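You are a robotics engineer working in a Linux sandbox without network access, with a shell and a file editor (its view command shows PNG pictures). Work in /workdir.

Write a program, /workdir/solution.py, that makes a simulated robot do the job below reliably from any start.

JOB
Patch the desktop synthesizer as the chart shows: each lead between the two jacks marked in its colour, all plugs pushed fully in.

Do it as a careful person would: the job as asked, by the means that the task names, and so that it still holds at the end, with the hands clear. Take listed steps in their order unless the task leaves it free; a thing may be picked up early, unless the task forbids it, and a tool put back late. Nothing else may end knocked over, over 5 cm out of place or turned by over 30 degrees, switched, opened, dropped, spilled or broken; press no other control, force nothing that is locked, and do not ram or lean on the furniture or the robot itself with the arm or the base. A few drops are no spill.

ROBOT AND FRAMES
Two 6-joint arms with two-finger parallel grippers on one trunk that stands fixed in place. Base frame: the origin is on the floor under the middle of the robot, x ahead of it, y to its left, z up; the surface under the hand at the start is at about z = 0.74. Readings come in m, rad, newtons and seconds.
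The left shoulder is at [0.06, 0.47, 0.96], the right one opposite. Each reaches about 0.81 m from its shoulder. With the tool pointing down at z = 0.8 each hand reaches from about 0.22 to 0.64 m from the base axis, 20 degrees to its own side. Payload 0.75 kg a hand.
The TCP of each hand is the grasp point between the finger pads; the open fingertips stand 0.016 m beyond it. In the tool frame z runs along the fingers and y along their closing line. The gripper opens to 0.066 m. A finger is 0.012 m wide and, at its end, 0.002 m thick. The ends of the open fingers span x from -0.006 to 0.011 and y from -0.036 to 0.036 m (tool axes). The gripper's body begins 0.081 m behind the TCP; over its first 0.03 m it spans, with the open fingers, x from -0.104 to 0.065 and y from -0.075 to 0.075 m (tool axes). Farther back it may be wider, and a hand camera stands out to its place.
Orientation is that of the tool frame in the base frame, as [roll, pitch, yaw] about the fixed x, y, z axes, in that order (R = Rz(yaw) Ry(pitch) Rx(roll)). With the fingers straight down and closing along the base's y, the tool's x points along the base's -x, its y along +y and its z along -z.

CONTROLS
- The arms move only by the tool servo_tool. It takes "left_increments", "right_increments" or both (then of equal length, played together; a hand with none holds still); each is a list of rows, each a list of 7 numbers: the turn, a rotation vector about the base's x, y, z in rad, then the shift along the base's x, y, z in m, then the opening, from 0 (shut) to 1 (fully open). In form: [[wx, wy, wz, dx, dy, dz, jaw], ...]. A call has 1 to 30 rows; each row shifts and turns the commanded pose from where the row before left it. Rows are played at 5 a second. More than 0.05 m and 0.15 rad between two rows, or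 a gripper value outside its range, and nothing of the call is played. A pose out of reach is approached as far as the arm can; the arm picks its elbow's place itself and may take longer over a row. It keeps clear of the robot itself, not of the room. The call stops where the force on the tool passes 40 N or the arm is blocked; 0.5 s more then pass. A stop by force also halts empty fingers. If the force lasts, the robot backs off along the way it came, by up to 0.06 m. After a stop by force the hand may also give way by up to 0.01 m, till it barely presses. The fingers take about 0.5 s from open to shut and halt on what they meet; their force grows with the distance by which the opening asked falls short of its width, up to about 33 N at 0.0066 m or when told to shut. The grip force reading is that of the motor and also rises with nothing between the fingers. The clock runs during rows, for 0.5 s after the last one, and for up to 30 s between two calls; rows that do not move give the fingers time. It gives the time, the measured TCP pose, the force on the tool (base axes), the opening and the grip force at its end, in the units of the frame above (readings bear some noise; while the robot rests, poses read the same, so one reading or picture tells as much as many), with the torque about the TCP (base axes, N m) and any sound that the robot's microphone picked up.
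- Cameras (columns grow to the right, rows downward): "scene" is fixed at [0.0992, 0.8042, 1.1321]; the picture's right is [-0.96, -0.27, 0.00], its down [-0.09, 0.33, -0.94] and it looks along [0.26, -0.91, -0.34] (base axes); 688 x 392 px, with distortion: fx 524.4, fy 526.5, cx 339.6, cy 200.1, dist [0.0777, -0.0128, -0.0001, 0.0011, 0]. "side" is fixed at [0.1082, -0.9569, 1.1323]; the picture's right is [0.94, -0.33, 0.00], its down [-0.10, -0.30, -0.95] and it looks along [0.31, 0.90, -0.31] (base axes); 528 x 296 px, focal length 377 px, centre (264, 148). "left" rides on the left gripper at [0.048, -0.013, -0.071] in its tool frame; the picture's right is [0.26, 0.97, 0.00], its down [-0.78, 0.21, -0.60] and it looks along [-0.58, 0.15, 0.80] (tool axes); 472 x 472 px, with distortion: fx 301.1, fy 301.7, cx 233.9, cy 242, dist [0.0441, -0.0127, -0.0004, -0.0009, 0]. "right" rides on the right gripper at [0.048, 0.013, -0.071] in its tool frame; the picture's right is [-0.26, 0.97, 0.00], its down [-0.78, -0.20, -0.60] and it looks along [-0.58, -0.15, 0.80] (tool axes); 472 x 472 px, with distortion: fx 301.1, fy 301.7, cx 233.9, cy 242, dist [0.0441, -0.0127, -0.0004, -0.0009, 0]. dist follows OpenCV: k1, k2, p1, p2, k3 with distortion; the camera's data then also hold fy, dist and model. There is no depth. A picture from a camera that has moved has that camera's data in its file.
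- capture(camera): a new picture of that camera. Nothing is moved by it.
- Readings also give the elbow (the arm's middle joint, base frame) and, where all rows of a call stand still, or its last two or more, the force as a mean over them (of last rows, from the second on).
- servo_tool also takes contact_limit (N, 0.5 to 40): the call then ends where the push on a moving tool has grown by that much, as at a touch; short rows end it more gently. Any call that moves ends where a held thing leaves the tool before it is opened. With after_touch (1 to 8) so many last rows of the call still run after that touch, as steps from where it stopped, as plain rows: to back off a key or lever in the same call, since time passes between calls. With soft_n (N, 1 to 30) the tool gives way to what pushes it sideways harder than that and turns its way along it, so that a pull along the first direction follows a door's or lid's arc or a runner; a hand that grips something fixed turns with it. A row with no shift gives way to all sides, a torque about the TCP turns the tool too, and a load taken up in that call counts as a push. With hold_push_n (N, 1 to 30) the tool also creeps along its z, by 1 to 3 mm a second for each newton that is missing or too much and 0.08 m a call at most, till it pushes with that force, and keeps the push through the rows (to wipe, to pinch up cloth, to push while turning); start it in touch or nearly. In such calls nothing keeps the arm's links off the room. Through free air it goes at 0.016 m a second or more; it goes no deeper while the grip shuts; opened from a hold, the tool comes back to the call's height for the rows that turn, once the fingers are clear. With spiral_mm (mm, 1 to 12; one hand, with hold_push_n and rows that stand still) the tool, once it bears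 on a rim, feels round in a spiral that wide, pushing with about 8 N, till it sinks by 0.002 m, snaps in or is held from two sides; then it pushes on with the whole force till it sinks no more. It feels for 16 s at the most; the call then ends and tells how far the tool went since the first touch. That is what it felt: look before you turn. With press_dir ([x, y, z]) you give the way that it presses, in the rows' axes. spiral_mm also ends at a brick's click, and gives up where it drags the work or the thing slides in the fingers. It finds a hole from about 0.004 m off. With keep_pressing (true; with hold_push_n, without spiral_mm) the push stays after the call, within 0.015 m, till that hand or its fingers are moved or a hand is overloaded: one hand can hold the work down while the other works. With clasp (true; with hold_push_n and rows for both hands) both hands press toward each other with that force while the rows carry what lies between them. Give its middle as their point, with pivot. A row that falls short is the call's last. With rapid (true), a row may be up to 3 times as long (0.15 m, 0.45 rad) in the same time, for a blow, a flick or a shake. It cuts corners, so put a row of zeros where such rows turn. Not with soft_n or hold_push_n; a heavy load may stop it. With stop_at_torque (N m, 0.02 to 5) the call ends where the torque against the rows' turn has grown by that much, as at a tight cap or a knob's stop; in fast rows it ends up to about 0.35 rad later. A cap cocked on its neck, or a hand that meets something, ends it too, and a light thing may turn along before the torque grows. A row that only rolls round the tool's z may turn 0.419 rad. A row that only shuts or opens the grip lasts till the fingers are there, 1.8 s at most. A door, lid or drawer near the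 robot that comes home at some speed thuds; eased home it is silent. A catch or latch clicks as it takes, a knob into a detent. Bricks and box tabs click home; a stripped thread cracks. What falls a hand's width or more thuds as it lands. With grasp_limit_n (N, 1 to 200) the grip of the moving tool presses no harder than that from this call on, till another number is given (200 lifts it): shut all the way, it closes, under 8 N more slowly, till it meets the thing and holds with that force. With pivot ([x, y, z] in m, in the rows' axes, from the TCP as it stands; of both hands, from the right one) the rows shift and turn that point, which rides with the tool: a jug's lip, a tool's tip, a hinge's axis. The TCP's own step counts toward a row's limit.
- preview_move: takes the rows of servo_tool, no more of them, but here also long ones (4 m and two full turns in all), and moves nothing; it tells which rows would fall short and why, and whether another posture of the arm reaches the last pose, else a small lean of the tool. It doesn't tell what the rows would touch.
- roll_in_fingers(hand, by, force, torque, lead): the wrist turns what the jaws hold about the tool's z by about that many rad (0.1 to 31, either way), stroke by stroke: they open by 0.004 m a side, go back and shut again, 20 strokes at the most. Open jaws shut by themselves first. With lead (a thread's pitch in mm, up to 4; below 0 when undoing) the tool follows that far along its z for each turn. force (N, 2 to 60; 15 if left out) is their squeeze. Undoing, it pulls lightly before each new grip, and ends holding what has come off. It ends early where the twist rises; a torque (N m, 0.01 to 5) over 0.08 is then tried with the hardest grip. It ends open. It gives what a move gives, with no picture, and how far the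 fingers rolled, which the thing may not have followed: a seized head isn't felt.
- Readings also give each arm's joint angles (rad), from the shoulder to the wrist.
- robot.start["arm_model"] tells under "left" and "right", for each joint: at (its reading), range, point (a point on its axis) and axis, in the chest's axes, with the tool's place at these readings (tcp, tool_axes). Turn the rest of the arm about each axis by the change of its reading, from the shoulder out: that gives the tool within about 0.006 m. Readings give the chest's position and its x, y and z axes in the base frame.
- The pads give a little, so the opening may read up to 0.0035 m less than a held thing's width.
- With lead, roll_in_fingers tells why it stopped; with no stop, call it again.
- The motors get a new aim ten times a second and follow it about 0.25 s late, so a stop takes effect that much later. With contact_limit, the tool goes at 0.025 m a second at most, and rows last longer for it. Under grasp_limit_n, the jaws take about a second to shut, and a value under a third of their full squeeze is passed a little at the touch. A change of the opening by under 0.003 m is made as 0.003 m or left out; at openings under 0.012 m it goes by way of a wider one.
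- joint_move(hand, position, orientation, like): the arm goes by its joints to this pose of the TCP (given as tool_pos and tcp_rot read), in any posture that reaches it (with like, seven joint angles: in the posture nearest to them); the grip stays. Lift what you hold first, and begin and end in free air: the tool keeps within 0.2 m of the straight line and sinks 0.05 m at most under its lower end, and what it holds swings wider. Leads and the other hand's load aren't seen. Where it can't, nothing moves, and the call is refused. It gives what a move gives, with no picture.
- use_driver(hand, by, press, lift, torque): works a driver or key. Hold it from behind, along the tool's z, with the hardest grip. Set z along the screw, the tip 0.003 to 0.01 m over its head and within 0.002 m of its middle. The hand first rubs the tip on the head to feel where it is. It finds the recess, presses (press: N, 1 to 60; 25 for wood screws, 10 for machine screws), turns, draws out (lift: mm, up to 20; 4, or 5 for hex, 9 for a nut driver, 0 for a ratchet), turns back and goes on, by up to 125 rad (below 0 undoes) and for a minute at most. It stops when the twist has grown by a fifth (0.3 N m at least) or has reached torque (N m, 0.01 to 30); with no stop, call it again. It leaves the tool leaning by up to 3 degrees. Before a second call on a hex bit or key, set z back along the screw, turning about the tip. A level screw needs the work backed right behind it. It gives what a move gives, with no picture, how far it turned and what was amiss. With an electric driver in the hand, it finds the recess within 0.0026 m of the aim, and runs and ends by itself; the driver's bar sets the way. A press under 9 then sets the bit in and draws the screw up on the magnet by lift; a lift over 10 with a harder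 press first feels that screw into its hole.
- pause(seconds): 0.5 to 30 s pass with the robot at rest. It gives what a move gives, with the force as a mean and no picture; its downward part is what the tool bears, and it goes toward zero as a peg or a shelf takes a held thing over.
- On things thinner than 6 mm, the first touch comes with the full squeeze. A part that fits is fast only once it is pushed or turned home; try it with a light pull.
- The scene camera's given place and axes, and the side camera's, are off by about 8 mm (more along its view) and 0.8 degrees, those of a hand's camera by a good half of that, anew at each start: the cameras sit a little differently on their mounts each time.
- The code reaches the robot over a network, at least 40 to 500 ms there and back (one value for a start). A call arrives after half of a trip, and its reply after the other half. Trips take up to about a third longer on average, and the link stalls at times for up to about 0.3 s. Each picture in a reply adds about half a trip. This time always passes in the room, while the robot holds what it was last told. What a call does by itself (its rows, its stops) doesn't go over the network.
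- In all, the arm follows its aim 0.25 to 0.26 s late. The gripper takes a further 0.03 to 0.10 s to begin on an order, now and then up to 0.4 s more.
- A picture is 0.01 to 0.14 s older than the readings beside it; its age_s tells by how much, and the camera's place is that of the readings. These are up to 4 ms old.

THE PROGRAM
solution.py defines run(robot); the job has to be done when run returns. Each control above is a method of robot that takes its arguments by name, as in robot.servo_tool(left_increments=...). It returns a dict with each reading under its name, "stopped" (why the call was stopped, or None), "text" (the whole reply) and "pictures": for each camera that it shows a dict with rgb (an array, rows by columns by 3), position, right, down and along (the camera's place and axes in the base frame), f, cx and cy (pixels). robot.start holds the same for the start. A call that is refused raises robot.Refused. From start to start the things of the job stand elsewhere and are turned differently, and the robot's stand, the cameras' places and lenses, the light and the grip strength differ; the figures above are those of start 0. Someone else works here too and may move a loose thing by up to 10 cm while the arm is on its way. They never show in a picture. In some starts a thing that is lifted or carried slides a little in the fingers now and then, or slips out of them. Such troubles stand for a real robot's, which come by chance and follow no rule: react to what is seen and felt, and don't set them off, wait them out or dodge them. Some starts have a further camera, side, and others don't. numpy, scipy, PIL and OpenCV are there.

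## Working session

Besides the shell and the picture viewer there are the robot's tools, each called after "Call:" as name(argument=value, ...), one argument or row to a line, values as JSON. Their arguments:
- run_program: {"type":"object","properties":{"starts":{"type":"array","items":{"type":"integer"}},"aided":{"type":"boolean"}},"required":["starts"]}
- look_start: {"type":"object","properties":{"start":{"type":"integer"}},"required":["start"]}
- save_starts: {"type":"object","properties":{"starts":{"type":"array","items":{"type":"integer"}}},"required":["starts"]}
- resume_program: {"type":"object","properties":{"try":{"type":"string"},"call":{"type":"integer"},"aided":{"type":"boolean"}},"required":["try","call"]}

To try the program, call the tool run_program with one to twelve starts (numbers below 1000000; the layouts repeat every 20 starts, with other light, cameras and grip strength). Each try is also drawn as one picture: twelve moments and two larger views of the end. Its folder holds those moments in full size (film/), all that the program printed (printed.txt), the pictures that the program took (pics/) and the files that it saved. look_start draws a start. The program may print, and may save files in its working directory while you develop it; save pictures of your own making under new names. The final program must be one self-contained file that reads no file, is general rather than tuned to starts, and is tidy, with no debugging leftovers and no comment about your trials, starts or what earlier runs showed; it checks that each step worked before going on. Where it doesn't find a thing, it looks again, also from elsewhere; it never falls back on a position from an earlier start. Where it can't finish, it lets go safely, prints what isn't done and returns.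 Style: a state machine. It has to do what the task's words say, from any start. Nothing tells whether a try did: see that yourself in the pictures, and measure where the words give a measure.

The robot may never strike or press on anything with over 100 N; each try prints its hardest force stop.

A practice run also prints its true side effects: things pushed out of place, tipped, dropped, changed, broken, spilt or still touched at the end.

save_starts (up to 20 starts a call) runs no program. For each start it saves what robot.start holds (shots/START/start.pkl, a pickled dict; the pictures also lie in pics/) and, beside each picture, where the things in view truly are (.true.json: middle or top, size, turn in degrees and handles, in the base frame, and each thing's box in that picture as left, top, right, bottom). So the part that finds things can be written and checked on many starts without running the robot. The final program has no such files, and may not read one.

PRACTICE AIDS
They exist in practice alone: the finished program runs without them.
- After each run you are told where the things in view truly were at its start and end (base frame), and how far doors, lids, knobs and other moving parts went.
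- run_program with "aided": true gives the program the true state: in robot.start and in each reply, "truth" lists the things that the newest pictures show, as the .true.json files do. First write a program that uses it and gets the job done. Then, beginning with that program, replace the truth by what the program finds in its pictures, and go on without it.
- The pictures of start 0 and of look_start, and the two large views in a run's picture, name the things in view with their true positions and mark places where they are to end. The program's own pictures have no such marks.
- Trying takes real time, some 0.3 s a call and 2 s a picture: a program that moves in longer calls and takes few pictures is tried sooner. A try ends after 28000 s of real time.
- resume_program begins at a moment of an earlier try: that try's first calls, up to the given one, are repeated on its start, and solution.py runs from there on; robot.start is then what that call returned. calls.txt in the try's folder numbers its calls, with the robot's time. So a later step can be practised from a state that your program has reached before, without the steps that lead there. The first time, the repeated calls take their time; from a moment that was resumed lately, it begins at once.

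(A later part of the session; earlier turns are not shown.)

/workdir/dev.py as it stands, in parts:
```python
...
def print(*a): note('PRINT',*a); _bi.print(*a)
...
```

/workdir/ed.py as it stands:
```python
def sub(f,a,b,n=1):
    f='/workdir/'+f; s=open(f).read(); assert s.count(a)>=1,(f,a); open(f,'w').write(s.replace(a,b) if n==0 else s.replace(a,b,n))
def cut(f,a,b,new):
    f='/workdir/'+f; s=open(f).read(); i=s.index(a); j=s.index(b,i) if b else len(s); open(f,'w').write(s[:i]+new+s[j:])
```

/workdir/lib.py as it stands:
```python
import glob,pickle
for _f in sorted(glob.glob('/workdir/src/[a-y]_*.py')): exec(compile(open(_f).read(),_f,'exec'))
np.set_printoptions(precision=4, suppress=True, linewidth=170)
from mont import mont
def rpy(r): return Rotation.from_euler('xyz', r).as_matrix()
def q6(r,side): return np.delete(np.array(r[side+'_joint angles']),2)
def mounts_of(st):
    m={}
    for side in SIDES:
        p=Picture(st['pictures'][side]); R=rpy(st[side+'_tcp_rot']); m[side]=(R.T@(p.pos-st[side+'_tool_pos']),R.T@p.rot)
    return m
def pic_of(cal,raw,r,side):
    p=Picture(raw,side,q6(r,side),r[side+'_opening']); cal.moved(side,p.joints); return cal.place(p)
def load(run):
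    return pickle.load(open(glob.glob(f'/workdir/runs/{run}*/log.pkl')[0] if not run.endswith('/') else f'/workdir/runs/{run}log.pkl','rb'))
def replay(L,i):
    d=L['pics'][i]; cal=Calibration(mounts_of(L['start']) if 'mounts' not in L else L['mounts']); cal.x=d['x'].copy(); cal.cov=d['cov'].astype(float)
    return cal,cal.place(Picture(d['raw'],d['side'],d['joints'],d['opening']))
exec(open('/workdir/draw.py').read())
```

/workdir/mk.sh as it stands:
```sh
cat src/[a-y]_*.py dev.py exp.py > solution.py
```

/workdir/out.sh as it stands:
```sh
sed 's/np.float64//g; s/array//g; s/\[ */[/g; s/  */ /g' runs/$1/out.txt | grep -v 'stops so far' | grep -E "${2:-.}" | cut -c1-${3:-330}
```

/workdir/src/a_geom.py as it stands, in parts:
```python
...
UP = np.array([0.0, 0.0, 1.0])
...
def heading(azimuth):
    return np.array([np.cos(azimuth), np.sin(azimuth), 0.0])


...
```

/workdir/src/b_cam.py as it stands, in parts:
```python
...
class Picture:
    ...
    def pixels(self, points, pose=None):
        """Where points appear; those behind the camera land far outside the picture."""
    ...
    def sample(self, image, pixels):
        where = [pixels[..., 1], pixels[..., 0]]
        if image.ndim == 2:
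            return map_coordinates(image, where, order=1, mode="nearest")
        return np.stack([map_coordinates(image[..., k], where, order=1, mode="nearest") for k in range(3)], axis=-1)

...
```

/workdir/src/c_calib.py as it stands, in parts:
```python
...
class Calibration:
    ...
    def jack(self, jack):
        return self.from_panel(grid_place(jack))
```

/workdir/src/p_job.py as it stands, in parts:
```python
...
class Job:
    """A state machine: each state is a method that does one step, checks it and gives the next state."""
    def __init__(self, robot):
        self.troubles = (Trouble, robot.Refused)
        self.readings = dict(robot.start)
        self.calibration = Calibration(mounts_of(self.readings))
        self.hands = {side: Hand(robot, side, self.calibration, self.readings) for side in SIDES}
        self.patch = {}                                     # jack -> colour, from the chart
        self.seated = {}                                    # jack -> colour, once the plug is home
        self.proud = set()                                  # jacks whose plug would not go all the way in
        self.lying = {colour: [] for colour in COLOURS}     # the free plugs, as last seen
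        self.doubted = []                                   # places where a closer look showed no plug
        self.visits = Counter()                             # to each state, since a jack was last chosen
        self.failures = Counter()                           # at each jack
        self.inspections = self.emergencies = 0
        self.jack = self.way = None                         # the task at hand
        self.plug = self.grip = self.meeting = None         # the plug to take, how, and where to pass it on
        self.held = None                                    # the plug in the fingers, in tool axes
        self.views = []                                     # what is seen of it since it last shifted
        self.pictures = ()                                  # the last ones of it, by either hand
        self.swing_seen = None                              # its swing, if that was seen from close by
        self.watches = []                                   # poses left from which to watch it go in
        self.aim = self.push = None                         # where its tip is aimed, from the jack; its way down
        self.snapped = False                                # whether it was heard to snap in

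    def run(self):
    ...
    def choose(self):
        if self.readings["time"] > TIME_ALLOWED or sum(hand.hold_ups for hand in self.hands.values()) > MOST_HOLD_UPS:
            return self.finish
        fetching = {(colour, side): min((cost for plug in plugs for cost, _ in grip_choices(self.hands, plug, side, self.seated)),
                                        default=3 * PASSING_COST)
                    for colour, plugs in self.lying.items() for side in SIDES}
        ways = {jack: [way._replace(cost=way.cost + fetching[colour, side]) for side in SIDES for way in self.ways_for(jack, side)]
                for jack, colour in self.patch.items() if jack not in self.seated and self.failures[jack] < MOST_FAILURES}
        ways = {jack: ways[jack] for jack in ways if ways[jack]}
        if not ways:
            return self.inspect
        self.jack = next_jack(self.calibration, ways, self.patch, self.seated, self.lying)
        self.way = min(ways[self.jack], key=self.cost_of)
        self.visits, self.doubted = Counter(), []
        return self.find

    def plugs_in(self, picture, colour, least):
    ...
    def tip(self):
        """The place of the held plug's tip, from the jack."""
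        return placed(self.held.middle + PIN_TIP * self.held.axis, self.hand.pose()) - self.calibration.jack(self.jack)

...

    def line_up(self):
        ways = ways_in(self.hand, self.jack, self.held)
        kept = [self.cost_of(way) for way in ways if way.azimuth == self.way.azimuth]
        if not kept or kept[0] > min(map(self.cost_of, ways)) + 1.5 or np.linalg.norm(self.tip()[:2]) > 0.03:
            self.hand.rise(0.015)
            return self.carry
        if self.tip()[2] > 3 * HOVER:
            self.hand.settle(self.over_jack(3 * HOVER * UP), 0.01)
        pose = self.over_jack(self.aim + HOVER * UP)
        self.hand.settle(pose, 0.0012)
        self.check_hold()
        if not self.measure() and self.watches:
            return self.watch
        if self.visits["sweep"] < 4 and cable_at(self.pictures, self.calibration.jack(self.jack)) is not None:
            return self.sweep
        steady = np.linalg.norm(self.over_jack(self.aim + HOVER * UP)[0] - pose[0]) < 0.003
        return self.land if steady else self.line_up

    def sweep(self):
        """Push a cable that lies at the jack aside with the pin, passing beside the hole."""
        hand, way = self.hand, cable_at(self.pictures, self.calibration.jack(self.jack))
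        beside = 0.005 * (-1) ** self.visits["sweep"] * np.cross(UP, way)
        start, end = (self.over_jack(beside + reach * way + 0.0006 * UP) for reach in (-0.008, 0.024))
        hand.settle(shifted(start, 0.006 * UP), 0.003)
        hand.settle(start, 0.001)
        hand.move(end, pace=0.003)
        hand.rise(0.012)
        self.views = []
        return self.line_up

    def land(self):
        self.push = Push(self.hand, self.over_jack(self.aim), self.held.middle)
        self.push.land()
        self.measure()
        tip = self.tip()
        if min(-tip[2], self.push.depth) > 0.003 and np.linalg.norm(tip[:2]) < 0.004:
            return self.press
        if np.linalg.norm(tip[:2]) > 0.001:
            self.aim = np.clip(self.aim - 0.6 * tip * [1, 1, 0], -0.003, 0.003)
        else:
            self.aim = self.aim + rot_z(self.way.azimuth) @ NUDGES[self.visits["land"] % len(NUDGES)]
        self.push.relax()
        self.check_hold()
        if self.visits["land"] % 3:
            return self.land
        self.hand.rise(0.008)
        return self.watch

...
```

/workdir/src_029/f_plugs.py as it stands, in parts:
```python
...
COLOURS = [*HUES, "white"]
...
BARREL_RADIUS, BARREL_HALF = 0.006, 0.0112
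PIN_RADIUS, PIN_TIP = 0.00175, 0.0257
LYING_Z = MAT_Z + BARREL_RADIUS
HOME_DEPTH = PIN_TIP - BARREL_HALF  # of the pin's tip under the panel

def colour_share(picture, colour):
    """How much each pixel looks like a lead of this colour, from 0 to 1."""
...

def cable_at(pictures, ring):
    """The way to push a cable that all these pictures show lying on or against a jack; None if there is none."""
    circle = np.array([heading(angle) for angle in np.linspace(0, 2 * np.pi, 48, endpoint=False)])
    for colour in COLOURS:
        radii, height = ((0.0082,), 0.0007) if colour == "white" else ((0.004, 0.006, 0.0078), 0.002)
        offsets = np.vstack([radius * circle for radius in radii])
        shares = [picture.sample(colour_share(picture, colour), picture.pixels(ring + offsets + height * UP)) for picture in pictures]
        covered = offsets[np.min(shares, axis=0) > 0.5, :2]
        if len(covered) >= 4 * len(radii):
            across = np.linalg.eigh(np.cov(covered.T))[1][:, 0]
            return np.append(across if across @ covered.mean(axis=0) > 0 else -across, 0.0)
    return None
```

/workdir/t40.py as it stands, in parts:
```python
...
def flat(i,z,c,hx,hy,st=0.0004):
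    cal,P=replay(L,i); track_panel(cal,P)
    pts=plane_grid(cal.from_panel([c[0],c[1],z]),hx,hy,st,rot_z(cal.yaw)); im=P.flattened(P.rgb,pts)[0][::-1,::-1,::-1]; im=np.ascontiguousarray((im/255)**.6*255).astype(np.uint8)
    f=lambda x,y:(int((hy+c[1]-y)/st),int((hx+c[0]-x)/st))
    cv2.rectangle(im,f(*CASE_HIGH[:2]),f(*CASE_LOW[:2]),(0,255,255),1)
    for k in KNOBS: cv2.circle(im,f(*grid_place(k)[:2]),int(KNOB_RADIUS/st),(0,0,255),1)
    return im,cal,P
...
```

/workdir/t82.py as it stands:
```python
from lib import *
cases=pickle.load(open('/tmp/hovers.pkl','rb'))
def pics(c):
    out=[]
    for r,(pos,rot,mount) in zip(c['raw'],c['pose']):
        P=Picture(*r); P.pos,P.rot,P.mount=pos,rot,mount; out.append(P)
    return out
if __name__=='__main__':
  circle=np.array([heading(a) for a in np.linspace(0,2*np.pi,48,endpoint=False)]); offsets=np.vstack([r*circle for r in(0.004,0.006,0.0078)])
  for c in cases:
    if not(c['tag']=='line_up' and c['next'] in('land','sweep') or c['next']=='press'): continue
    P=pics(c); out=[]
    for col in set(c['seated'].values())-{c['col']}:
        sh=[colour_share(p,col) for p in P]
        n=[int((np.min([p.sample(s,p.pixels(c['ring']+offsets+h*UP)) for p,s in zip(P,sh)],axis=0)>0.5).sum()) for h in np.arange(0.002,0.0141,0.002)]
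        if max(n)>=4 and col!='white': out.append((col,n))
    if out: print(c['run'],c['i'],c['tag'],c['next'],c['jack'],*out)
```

```bash
cd /workdir; cp -r src src_030; cat > /tmp/e.py <<'EOF'
from ed import *
cut('src/f_plugs.py','def cable_at(pictures, ring):',None,'') if False else None
s=open('src/f_plugs.py').read()
i=s.index('def cable_at(')
s=s[:i]+'''def cable_at(pictures, ring, heights, held):
    """The way to push a cable that all these pictures show at one of these heights over a jack; None if there is none.

    One that has the colour of the held plug, or is white like the jack's ring, can be told apart only where it lies flat.
    """
    circle = np.array([heading(angle) for angle in np.linspace(0, 2 * np.pi, 48, endpoint=False)])
    shares = {colour: [colour_share(picture, colour) for picture in pictures] for colour in COLOURS}
    for height, colour in itertools.product(heights, COLOURS):
        if height > CABLE_RADIUS and colour in (held, "white"):
            continue
        radii, level = ((0.0082,), 0.0007) if colour == "white" else ((0.004, 0.006, 0.0078), height)
        offsets = np.vstack([radius * circle for radius in radii])
        seen = [picture.sample(share, picture.pixels(ring + offsets + level * UP)) for picture, share in zip(pictures, shares[colour])]
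        covered = offsets[np.min(seen, axis=0) > 0.5, :2]
        if len(covered) >= 4 * len(radii):
            across = np.linalg.eigh(np.cov(covered.T))[1][:, 0]
            return np.append(across if across @ covered.mean(axis=0) > 0 else -across, 0.0)
    return None
'''
s=s.replace('''PIN_RADIUS, PIN_TIP = 0.00175, 0.0257
''','''PIN_RADIUS, PIN_TIP = 0.00175, 0.0257
CABLE_RADIUS = 0.002
''')
open('src/f_plugs.py','w').write(s)
f='src/p_job.py'
sub(f,'''        self.snapped = False                                # whether it was heard to snap in
''','''        self.cable = None                                   # the way to push a cable that its barrel would pinch
        self.snapped = False                                # whether it was heard to snap in
''')
sub(f,'''        self.visits, self.doubted = Counter(), []
        return self.find
''','''        self.visits, self.doubted, self.cable = Counter(), [], None
        return self.find
''')
sub(f,'''    def line_up(self):
''','''    def cable_in_way(self, heights):
        """Whether a cable was seen over the jack, and is still to be pushed aside."""
        if self.cable is None and self.visits["sweep"] < 4:
            self.cable = cable_at(self.pictures, self.calibration.jack(self.jack), heights, self.colour)
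        return self.cable is not None

    def line_up(self):
''')
sub(f,'''        if self.visits["sweep"] < 4 and cable_at(self.pictures, self.calibration.jack(self.jack)) is not None:
            return self.sweep
''','''        if self.cable_in_way([CABLE_RADIUS, 0.005, 0.008, 0.011]):
            return self.sweep
''')
sub(f,'''        hand, way = self.hand, cable_at(self.pictures, self.calibration.jack(self.jack))
''','''        hand, way, self.cable = self.hand, self.cable, None
''')
sub(f,'''np.linalg.norm(tip[:2]) < 0.004:
            return self.press
''','''np.linalg.norm(tip[:2]) < 0.004:
            return self.draw_out if self.visits["draw_out"] < 2 and self.cable_in_way([0.003]) else self.press
''')
EOF
PYTHONPATH=. python /tmp/e.py; sh mk.sh; grep -n "CABLE_RADIUS" src/*.py; cat > t83.py <<'EOF'
from lib import *
from t82 import cases,pics
n=0
for c in cases:
    if c['tag']=='line_up' and c['next'] in('land','sweep'): h=[CABLE_RADIUS,0.005,0.008,0.011]
    elif c['next']=='press': h=[0.003]
    else: continue
    n+=1
    w=cable_at(pics(c),c['ring'],h,c['col'])
    if w is not None: print(c['run'],c['i'],c['tag'],c['next'],c['jack'],w.round(2))
print(n)
EOF
python t83.py
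```

```text
src/f_plugs.py:14:CABLE_RADIUS = 0.002
src/f_plugs.py:231:        if height > CABLE_RADIUS and colour in (held, "white"):
src/p_job.py:411:        if self.cable_in_way([CABLE_RADIUS, 0.005, 0.008, 0.011]):
028_start61 118 line_up sweep (3, 2) [ 0.97 -0.24  0.  ]
028_start62 183 line_up land (4, 2) [0.29 0.96 0.  ]
028_start63 149 line_up sweep (4, 2) [ 0.26 -0.97  0.  ]
028_start63 151 line_up sweep (4, 2) [ 0.17 -0.98  0.  ]
028_start65 130 line_up sweep (3, 2) [ 0.84 -0.55  0.  ]
028_start66 129 line_up sweep (3, 2) [-1.  0.  0.]
028_start67 125 line_up sweep (3, 2) [ 1.   -0.08  0.  ]
028_start68 119 line_up sweep (3, 2) [-0.98 -0.2   0.  ]
028_start69 129 line_up sweep (3, 2) [-1.    0.09  0.  ]
028_start70 108 land press (2, 1) [-0.12  0.99  0.  ]
028_start70 120 line_up land (2, 1) [-0.14  0.99  0.  ]
028_start70 122 land press (2, 1) [-0.1  1.   0. ]
028_start70 142 line_up sweep (3, 2) [-0.97 -0.26  0.  ]
030_start61 104 line_up land (3, 1) [ 1.   -0.06  0.  ]
030_start61 106 land press (3, 1) [ 1.   -0.06  0.  ]
030_start61 186 line_up sweep (4, 2) [1.   0.07 0.  ]
030_start61 188 line_up sweep (4, 2) [1.   0.07 0.  ]
030_start63 105 line_up land (3, 1) [-0.99 -0.15  0.  ]
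030_start63 111 land press (3, 1) [-0.96 -0.28  0.  ]
030_start63 131 line_up sweep (3, 2) [-0.97  0.24  0.  ]
030_start66 132 line_up land (2, 1) [ 0.05 -1.    0.  ]
030_start66 145 line_up sweep (3, 2) [-1.   -0.06  0.  ]
030_start66 236 line_up sweep (5, 2) [0.69 0.72 0.  ]
030_start66 238 line_up sweep (5, 2) [0.4  0.91 0.  ]
030_start66 242 land press (5, 2) [ 1.   -0.07  0.  ]
503
```

```bash
cd /workdir; cat > exp.py <<'EOF'

RESUME=('030_start61',81)
def HALT(job,name):
    return name=='choose' and (3,1) in job.seated
EOF
sh mk.sh; head -3 runs/030_start61/calls.txt; grep -n '^ *33[0-2]' runs/030_start61/calls.txt | cut -c1-150; python - <<'EOF'
import pickle
L=pickle.load(open('/workdir/runs/030_start61/states.pkl','rb')); print([(s['name'],s['call'],s['time']) for s in L['states'][80:83]])
L=pickle.load(open('/workdir/runs/030_start63/states.pkl','rb')); print([(s['name'],s['call'],s['time']) for s in L['states'][93:96]])
EOF
grep -n '^ *3\(48\|49\|50\)' runs/030_start63/calls.txt | cut -c1-150
```

```text
1 2.7 s servo_tool
2 4.9 s servo_tool
3 5.2 s capture
330:330 619.9 s servo_tool
331:331 626.5 s servo_tool
332:332 633.2 s servo_tool
[('carry', 330, 619.9), ('watch', 331, 626.5), ('line_up', 334, 633.2)]
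[('carry', 347, 589.4), ('watch', 349, 596.8), ('line_up', 352, 603.2)]
348:348 596.0 s servo_tool
349:349 596.8 s servo_tool
350:350 603.2 s servo_tool
```

Call:
resume_program(
  try="030_start61",
  call=331,
  aided=true,
)

```text
start 61: the program ran to its end; ended at 689 s after 38 calls; force stops 0; side effects: none; picture: runs/031_start61/film.png
truly, at the start (base frame, m): green patch lead middle [0.467, 0.326, 0.751]; green patch plug middle [0.336, 0.343, 0.755], turned -89.0 degrees; green patch plug middle [0.336, 0.308, 0.755], turned -90.0 degrees; red patch lead middle [0.468, 0.256, 0.751]; red patch plug middle [0.337, 0.273, 0.755], turned -89.0 degrees; red patch plug middle [0.337, 0.238, 0.755], turned -90.0 degrees; white patch lead middle [0.468, 0.186, 0.751]; white patch plug middle [0.337, 0.203, 0.755], turned -89.0 degrees; white patch plug middle [0.338, 0.168, 0.755], turned -90.0 degrees; yellow patch lead middle [0.472, -0.234, 0.751]; yellow patch plug middle [0.341, -0.217, 0.755], turned -89.0 degrees; yellow patch plug middle [0.341, -0.252, 0.755], turned -90.0 degrees; orange patch lead middle [0.473, -0.304, 0.751]; orange patch plug middle [0.342, -0.287, 0.755], turned -89.0 degrees; orange patch plug middle [0.342, -0.322, 0.755], turned -90.0 degrees; blue patch lead middle [0.473, -0.374, 0.751]
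truly, at the end (base frame, m): green patch lead middle [0.515, 0.094, 0.795]; green patch plug middle [0.412, 0.26, 0.755], turned -130.0 degrees; green patch plug middle [0.458, -0.05, 0.801], turned -114.0 degrees; red patch lead middle [0.534, 0.068, 0.818]; red patch plug middle [0.457, 0.054, 0.801], turned 149.0 degrees; red patch plug middle [0.457, 0.106, 0.801], turned -89.0 degrees; white patch lead middle [0.468, 0.186, 0.751]; white patch plug middle [0.337, 0.202, 0.755], turned -89.0 degrees; white patch plug middle [0.338, 0.168, 0.755], turned -90.0 degrees; yellow patch lead middle [0.456, -0.027, 0.823]; yellow patch plug middle [0.415, 0.106, 0.801], turned -134.0 degrees; yellow patch plug middle [0.458, -0.102, 0.801], turned -86.0 degrees; orange patch lead middle [0.473, -0.303, 0.751]; orange patch plug middle [0.342, -0.287, 0.755], turned -89.0 degrees; orange patch plug middle [0.342, -0.32, 0.755], turned -87.0 degrees; blue patch lead middle [0.484, -0.049, 0.817]
```

```bash
cd /workdir; sh out.sh 031_start61 . 220; cat > exp.py <<'EOF'

RESUME=('030_start63',94)
_ciw=Job.cable_in_way
Job.cable_in_way=lambda job,heights: _ciw(job,heights if len(heights)==1 or job.visits['draw_out'] else heights[:1])
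def HALT(job,name):
    return name=='choose' and (3,1) in job.seated
EOF
sh mk.sh
```

```text
[331 p-1] #0 watch az-0.3
[334 p1] meas 2+2- [[39, 36]] 2 tip [2.7 1.6 7.1] tilt [-0.1 0.7] held 49.2 [-5.5 -3.7 0.2] T1/1
[334 p1] #1 line_up az-0.3
[337 p1] settle [2.5 1. 3.4] [1.7 -0.4 1.9] [0.4 -0.9 -1.3]
[339 p3] meas 2+1- [[36, 28], [32, 29]] 4 tip [0.2 -1. 1.4] tilt [-0.5 0.2] held 49.2 [-5.5 -3.8 0.2] T2/1
[339 p3] cable [1. -0.1 0. ]
[339 p3] #2 sweep 
[340 p3] settle [0. -0.8 1. ]
[341 p3] settle [-0.1 0.1 -0.2]
[343 p3] #3 line_up az-0.3
[345 p3] settle [0.2 0.1 6.9] [0.5 -0.6 0.8]
[347 p5] meas 2+2- [[38, 35]] 2 tip [0.4 -0.3 4. ] tilt [-0.5 -0. ] held 50.0 [-5.3 -3.5 0.2] T1/1
[347 p5] #4 land 
[356 p7] meas 3+2- [[27, 16]] 2 tip [0.4 -0.2 -6.8] tilt [-0.1 -0.3] held 50.0 [-5.3 -3.5 0.2] T1/0
[356 p7] push 0.2/1(-0.3,-0.2) 0.6/2(0.2,-0.1) 0.7/3(0.2,-0.1) 1.4/4(0.4,0.1) 2.6/4(0.4,0.0) 3.7/5(0.5,-0.3) 6.9/5(0.4,0.0)
[356 p7] #5 press 
[362 p7] TEXT ['heard: snap']
[363 p7] push 7.8/6(0.6,-0.2) 8.2/8(0.7,-0.6) 9.2/9(0.5,-0.5) 9.4/10(0.5,-0.5) 9.7/12(0.4,-0.4) 13.8/12(0.3,-0.6)!
[363 p7] #6 release 
[365 p7] #7 check 
[368 p9] standing (3, 1) -0.4 [44 22] T[0.458, -0.05, 0.801] 0
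[369 p9] HALT
[369 p9] END 7 t 688.5 real 177
```

Call:
resume_program(
  try="030_start63",
  call=349,
  aided=true,
)

```text
start 63: the program ran to its end; ended at 970 s after 278 calls; force stops 0; side effects: none; picture: runs/032_start63/film.png
truly, at the start (base frame, m): green patch lead middle [0.411, 0.374, 0.751]; green patch plug middle [0.28, 0.391, 0.755], turned -90.0 degrees; green patch plug middle [0.28, 0.356, 0.755], turned -90.0 degrees; red patch lead middle [0.411, 0.304, 0.751]; red patch plug middle [0.28, 0.321, 0.755], turned -90.0 degrees; red patch plug middle [0.28, 0.286, 0.755], turned -90.0 degrees; white patch lead middle [0.411, 0.234, 0.751]; white patch plug middle [0.28, 0.251, 0.755], turned -90.0 degrees; white patch plug middle [0.281, 0.216, 0.755], turned -90.0 degrees; yellow patch lead middle [0.413, -0.186, 0.751]; yellow patch plug middle [0.282, -0.169, 0.755], turned -90.0 degrees; yellow patch plug middle [0.282, -0.204, 0.755], turned -90.0 degrees; orange patch lead middle [0.413, -0.256, 0.751]; orange patch plug middle [0.282, -0.239, 0.755], turned -90.0 degrees; orange patch plug middle [0.282, -0.274, 0.755], turned -90.0 degrees; blue patch lead middle [0.413, -0.326, 0.751]
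truly, at the end (base frame, m): green patch lead middle [0.481, 0.029, 0.836]; green patch plug middle [0.399, -0.002, 0.804], turned -149.0 degrees; green patch plug middle [0.399, 0.05, 0.801], turned -90.0 degrees; red patch lead middle [0.471, 0.104, 0.816]; red patch plug middle [0.399, 0.102, 0.801], turned 68.0 degrees; red patch plug middle [0.399, 0.154, 0.801], turned -103.0 degrees; white patch lead middle [0.411, 0.234, 0.751]; white patch plug middle [0.28, 0.251, 0.755], turned -90.0 degrees; white patch plug middle [0.281, 0.217, 0.755], turned -90.0 degrees; yellow patch lead middle [0.393, 0.024, 0.823]; yellow patch plug middle [0.357, 0.153, 0.801], turned -159.0 degrees; yellow patch plug middle [0.4, -0.054, 0.801], turned -91.0 degrees; orange patch lead middle [0.414, -0.256, 0.751]; orange patch plug middle [0.282, -0.239, 0.755], turned -90.0 degrees; orange patch plug middle [0.285, -0.285, 0.755], turned -86.0 degrees; blue patch lead middle [0.428, 0.014, 0.817]
```

```bash
cd /workdir; sh out.sh 032_start63 . 200 | grep -v settle
```

```text
[349 p-1] #0 watch az-0.2
[352 p1] meas 1+1- [[43, 40]] 2 tip [-1.7 3.6 13.6] tilt [-4.9 1.4] held 54.0 [-3.1 -1.1 0.1] T6/5
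[352 p1] #1 line_up az-0.2
[356 p3] meas 0-1- [[35, 39], [35, 39]] 4 tip [1.4 0.6 3.1] tilt [2.3 0. ] held 51.7 [-3.2 -1.6 0.1] T1/2
[356 p3] #2 land 
[362 p5] meas 0-1- [[36, 41], [36, 41]] 6 tip [-0.3 -2.3 1.3] tilt [-1.2 -0.4] held 53.4 [-3.1 -1.4 0.1] T3/1
[363 p5] push -1.2/2(-0.0,-0.9) -1.2/4(0.4,-2.1) -1.2/5(0.4,-2.1) -1.2/6(0.4,-2.1)
[363 p5] #3 land 
[372 p7] meas 0-1- [[30, 41], [30, 40]] 6 tip [2.2 0.1 -5.8] tilt [0.4 -0.6] held 53.2 [-3.1 -1.4 0.1] T2/1
[372 p7] cable [-0.99 -0.15 0. ]
[372 p7] push -0.1/2(1.2,-0.8) 0.4/3(1.5,-0.8) 0.8/4(1.5,-1.1) 1.8/5(1.8,-0.9) 2.4/6(1.9,-1.0) 2.9/7(1.8,-0.8) 5.9/7(1.7,-1.0)
[372 p7] #4 draw_out 
[379 p7] push -0.2/-3(-0.1,0.5) -1.7/-4(-0.2,0.6) -9.9/-3(1.4,-0.8) -15.6/-2(0.9,-0.1) -20.9/-2(1.0,-0.1)
[379 p7] #5 carry 
[381 p7] #6 watch az-0.2
[384 p9] meas 0-2- [[36, 40]] 2 tip [-3.4 -0.4 20.4] tilt [-0.9 0.1] held 54.1 [-3. -1.4 0.1] T2/1
[384 p9] #7 line_up az-0.2
[388 p11] meas 1+1- [[36, 45], [35, 34]] 2 tip [-1.1 0.1 2. ] tilt [-2.4 -0.1] held 56.5 [-3.2 -1.7 0.2] T4/2
[388 p11] #8 sweep 
[392 p11] #9 line_up az-0.2
[396 p13] meas 1+1- [[35, 35]] 2 tip [-0.8 0.5 3.3] tilt [-1.7 0.1] held 58.2 [-3.4 -2.3 0.1] T6/2
[396 p13] cable [-0.98 -0.18 0. ]
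[396 p13] #10 sweep 
[402 p13] #11 line_up az-0.2
[406 p15] meas 1+1- [[36, 38]] 2 tip [-0.8 0.7 3.7] tilt [-0.6 -0.4] held 58.9 [-3.2 -2.1 0. ] T4/1
[406 p15] cable [-0.98 -0.22 0. ]
[406 p15] #12 sweep 
[412 p15] #13 line_up az-0.2
[417 p17] meas 1+1- [[35, 36]] 2 tip [0.3 -0.1 1.7] tilt [1.2 0.1] held 57.5 [-3.4 -2.7 0.1] T4/1
[417 p17] cable [-0.96 -0.27 0. ]
[417 p17] #14 sweep 
[422 p17] #15 line_up az-0.2
[427 p19] meas 1+1- [[34, 35]] 2 tip [0.1 0.6 1.6] tilt [-0.1 -0.2] held 57.4 [-3.4 -2.6 0.1] T5/0
[427 p19] #16 land 
[433 p21] meas 1+1- [[36, 31], [31, 32]] 4 tip [0.9 -1.5 1. ] tilt [0.3 -0.4] held 57.2 [-3.5 -2.8 0.1] T5/1
[435 p21] push -1.0/2(0.2,-1.2) -1.0/3(0.5,-1.2) -1.0/5(0.5,-1.2) -0.9/6(0.5,-1.2)
[435 p21] #17 watch az-0.2
[438 p23] meas 1+1- [[31, 41], [30, 38]] 6 tip [-2.7 -0.4 7.4] tilt [-4.1 -0.4] held 61.5 [-3.1 -1.8 0. ] T5/4
[438 p23] #18 line_up az-0.2
[442 p25] meas 1+1- [[39, 45], [38, 44]] 6 tip [-1. 1.6 2.7] tilt [-0.3 -0.1] held 61.7 [-3.1 -1.7 0. ] T1/0
[442 p25] #19 land 
[448 p27] meas 0-1- [[42, 45], [40, 44]] 6 tip [-0.5 -1.5 1.6] tilt [0.5 -0.1] held 61.7 [-3.1 -1.6 -0. ] T0/1
[449 p27] push -1.6/2(-0.3,-1.9) -1.5/4(-0.1,-2.0) -1.5/5(-0.0,-2.2) -1.5/6(-0.1,-2.2)
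[449 p27] #20 land 
[456 p29] meas 0-1- [[34, 31], [31, 32]] 6 tip [0.7 0.2 -5.4] tilt [-0.2 -0.3] held 61.9 [-3.1 -1.5 -0. ] T1/0
[456 p29] push 0.1/2(1.0,-1.2) 0.9/2(1.2,-1.3) 1.9/3(1.0,-1.2) 2.8/4(1.3,-1.4) 5.4/4(1.1,-1.4)
[456 p29] #21 press 
[469 p29] TEXT ['heard: snap']
[470 p29] push 6.5/6(1.4,-1.4) 7.6/7(1.5,-1.5) 7.8/9(1.5,-1.5) 9.5/10(1.3,-1.8) 10.2/12(1.1,-1.4) 10.4/14(1.2,-1.3) 10.4/16(1.2,-1.3) 10.4/18(1.2,-1.3) 10.4/21(1.2,-1.4) 10.5/23(1.2,-1.4) 10.6/25(1.2,
[470 p29] #22 release 
[472 p29] #23 check 
[475 p31] standing (3, 1) 4.4 [49 53] T[0.399, -0.002, 0.804] 1
[475 p31] #24 take_again 
[479 p31] shut left 0.0109 [-4.4 9.3 3.4]
[479 p31] #25 draw_out 
[484 p31] TEXT ['heard: pop']
[487 p31] push -0.1/-3(-0.1,0.1) -0.5/-5(-0.0,0.2) -3.4/-6(-0.2,0.3) -5.0/-8(-0.0,-0.3) -16.0/-5(2.0,-1.9) -24.0/-3(2.6,-2.2)
[487 p31] #26 carry 
[488 p31] #27 watch az-0.2
[491 p33] meas 1+2- [[46, 35]] 2 tip [2.7 0.8 22. ] tilt [3.2 -0.1] held 46.2 [-5.8 -1.8 0. ] T2/3
[491 p33] #28 line_up az-0.2
[495 p35] meas 1+1- [[47, 37], [46, 37]] 4 tip [-1.6 0.1 4. ] tilt [-2.5 -0.2] held 48.4 [-5.7 -1.4 0.2] T2/3
[495 p35] #29 land 
[501 p37] meas 1+1- [[45, 42], [45, 41]] 6 tip [3.8 -1.1 0.2] tilt [3. 0.2] held 45.8 [-5.9 -1.8 0.1] T1/3
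[503 p37] push -0.1/2(1.4,-1.0) -0.1/3(1.6,-1.3) -0.2/4(1.6,-1.3) -0.1/6(1.6,-1.3)
[503 p37] #30 watch az-0.2
[506 p39] meas 1+1- [[45, 38], [45, 34]] 6 tip [4. -0.2 5.8] tilt [3.2 0.3] held 45.6 [-5.9 -1.8 0.1] T1/3
[506 p39] #31 line_up az-0.2
[510 p41] meas 1+1- [[45, 37], [44, 34]] 6 tip [-5. 0.8 2.8] tilt [-3.1 0.1] held 48.7 [-5.6 -1.3 0.2] T3/3
[510 p41] #32 land 
[518 p43] meas 0-1- [[33, 33], [35, 29]] 6 tip [0.4 0.6 -5.9] tilt [0.8 -0.6] held 48.2 [-5.4 -1.2 0.1] T1/1
[518 p43] push 0.1/2(2.1,0.1) 1.1/2(2.2,0.1) 1.5/4(2.4,0.1) 2.6/4(2.6,-0.1) 3.2/5(2.7,0.1) 6.2/5(2.3,0.3)
[518 p43] #33 press 
[525 p43] TEXT ['heard: snap']
[526 p43] push 6.9/7(2.4,0.0) 8.0/8(2.5,-0.1) 8.8/10(2.4,-0.3) 9.3/12(2.4,-0.4) 10.9/13(2.7,-0.4) 11.7/15(2.6,-0.2) 11.7/17(2.7,-0.1)!
[526 p43] #34 release 
[528 p43] #35 check 
[531 p45] standing (3, 1) 5.2 [47 45] T[0.399, -0.002, 0.805] 1
[531 p45] #36 take_again 
[534 p45] shut left 0.0109 [-4.9 9. 5.1]
[534 p45] #37 draw_out 
[538 p45] TEXT ['heard: pop']
[541 p45] push -0.2/-3(-0.1,0.4) -0.5/-5(-0.1,0.5) -3.3/-6(-0.3,0.3) -13.6/-3(1.0,-1.0) -19.7/-3(-0.1,-1.1)
[541 p45] #38 carry 
[542 p45] #39 watch az-0.2
[545 p47] meas 1+2- [[45, 34]] 2 tip [1.6 0.2 22.6] tilt [1. -0.1] held 48.5 [-4.7 -2. 0.1] T1/1
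[545 p47] #40 line_up az-0.2
[551 p49] meas 1+1- [[42, 41], [42, 40]] 4 tip [-1.6 -0.1 1.6] tilt [-1. -0.4] held 49.5 [-4.6 -1.7 0.1] T2/1
[551 p49] #41 land 
[558 p51] meas 1+1- [[34, 40], [34, 38]] 6 tip [1.8 0.7 -6.4] tilt [0.7 0.1] held 49.0 [-4.7 -1.9 0.1] T1/1
[558 p51] push 1.8/1(1.1,0.1) 2.0/2(1.3,-0.0) 2.0/3(1.3,-0.1) 3.7/4(1.4,0.2) 6.4/4(1.2,0.4)
[558 p51] #42 press 
[564 p51] TEXT ['heard: snap']
[565 p51] push 7.5/5(1.3,-0.0) 8.2/7(1.3,-0.2) 9.2/9(1.2,-0.1) 10.6/10(1.2,-0.7) 10.9/12(1.2,-0.7) 12.1/14(1.6,-0.3)!
[565 p51] #43 release 
[567 p51] #44 check 
[570 p53] standing (3, 1) 4.5 [49 29] T[0.399, -0.002, 0.804] 1
[570 p53] #45 take_again 
[573 p53] shut left 0.0109 [-4.8 8.4 3.5]
[573 p53] #46 draw_out 
[577 p53] TEXT ['heard: pop']
[580 p53] push -0.2/-3(-0.1,0.3) -0.8/-5(0.1,0.5) -4.3/-6(0.2,0.4) -12.7/-4(1.3,-0.7) -19.0/-3(0.6,-1.4)
[580 p53] #47 carry 
[581 p53] #48 watch az-0.2
[584 p55] meas 1+2- [[48, 34]] 2 tip [1.5 0.3 22.6] tilt [-2. 0.1] held 51.3 [-5.1 -1.7 0. ] T0/2
[584 p55] #49 line_up az-0.2
[590 p57] meas 1+1- [[43, 43], [42, 43]] 4 tip [0.7 0.5 2.3] tilt [0.5 0.5] held 50.7 [-5.1 -1.8 0.1] T2/1
[590 p57] #50 land 
[596 p59] meas 1+1- [[43, 40], [43, 38]] 6 tip [2.4 -1.7 1.1] tilt [1.3 -0.4] held 49.8 [-5.2 -1.8 0.1] T2/1
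[598 p59] push -1.0/2(1.3,-1.4) -1.0/3(1.5,-1.6) -1.0/5(1.5,-1.6) -1.0/6(1.5,-1.6)
[598 p59] #51 watch az-0.2
[601 p61] meas 1+1- [[47, 38], [46, 36]] 6 tip [1.7 -0.6 5. ] tilt [1.2 0. ] held 49.4 [-5.3 -1.8 0.1] T2/1
[601 p61] #52 line_up az-0.2
[606 p63] meas 1+1- [[43, 36], [43, 36]] 6 tip [-0.3 1.5 3.3] tilt [0.4 0.3] held 49.0 [-5.3 -1.9 0.1] T0/1
[606 p63] #53 land 
[614 p65] meas 1+1- [[35, 32], [33, 29]] 6 tip [1. 0.4 -6.4] tilt [0.5 -0.5] held 48.7 [-5.3 -1.9 0.1] T1/1
[614 p65] push 0.8/1(2.0,-0.3) 1.5/2(2.2,-0.1) 1.6/3(2.3,-0.1) 2.2/5(2.2,-0.4) 3.7/5(2.2,-0.2) 6.4/5(2.3,-0.2)
[614 p65] #54 press 
[620 p65] TEXT ['heard: snap']
[621 p65] push 7.2/7(2.4,-0.5) 7.7/9(2.3,-0.2) 8.5/10(2.1,-0.4) 8.9/12(2.1,-0.4) 10.4/14(2.2,-0.3) 11.7/15(2.2,-0.3)!
[621 p65] #55 release 
[623 p65] #56 check 
[626 p67] standing (3, 1) 4.8 [41 44] T[0.399, -0.002, 0.804] 2
[627 p67] HALT
[627 p67] END 8 t 970.0 real 1164
```

```bash
cd /workdir; cat show.py; python show.py 032_start63/ 4 0.8 0 1 3 7 13 15 19 67; ls runs/032_start63/film | head -20
```

```text
from lib import *
import sys
L=load(sys.argv[1]); I=[int(a) for a in sys.argv[4:]]
ims=[]
for i in I:
    im=np.ascontiguousarray(L['pics'][i]['raw']['rgb'][:,:,::-1]).astype(np.uint8); cv2.putText(im,f"{i} {L['pics'][i]['tag']}",(5,im.shape[0]-8),0,.7,(255,0,255),2); ims.append(im)
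mont(ims,'v/a.png',int(sys.argv[2]),float(sys.argv[3]))
00_0s.png
01_39s.png
02_77s.png
03_118s.png
04_170s.png
05_242s.png
06_307s.png
07_421s.png
08_583s.png
09_720s.png
10_842s.png
11_970s.png
```

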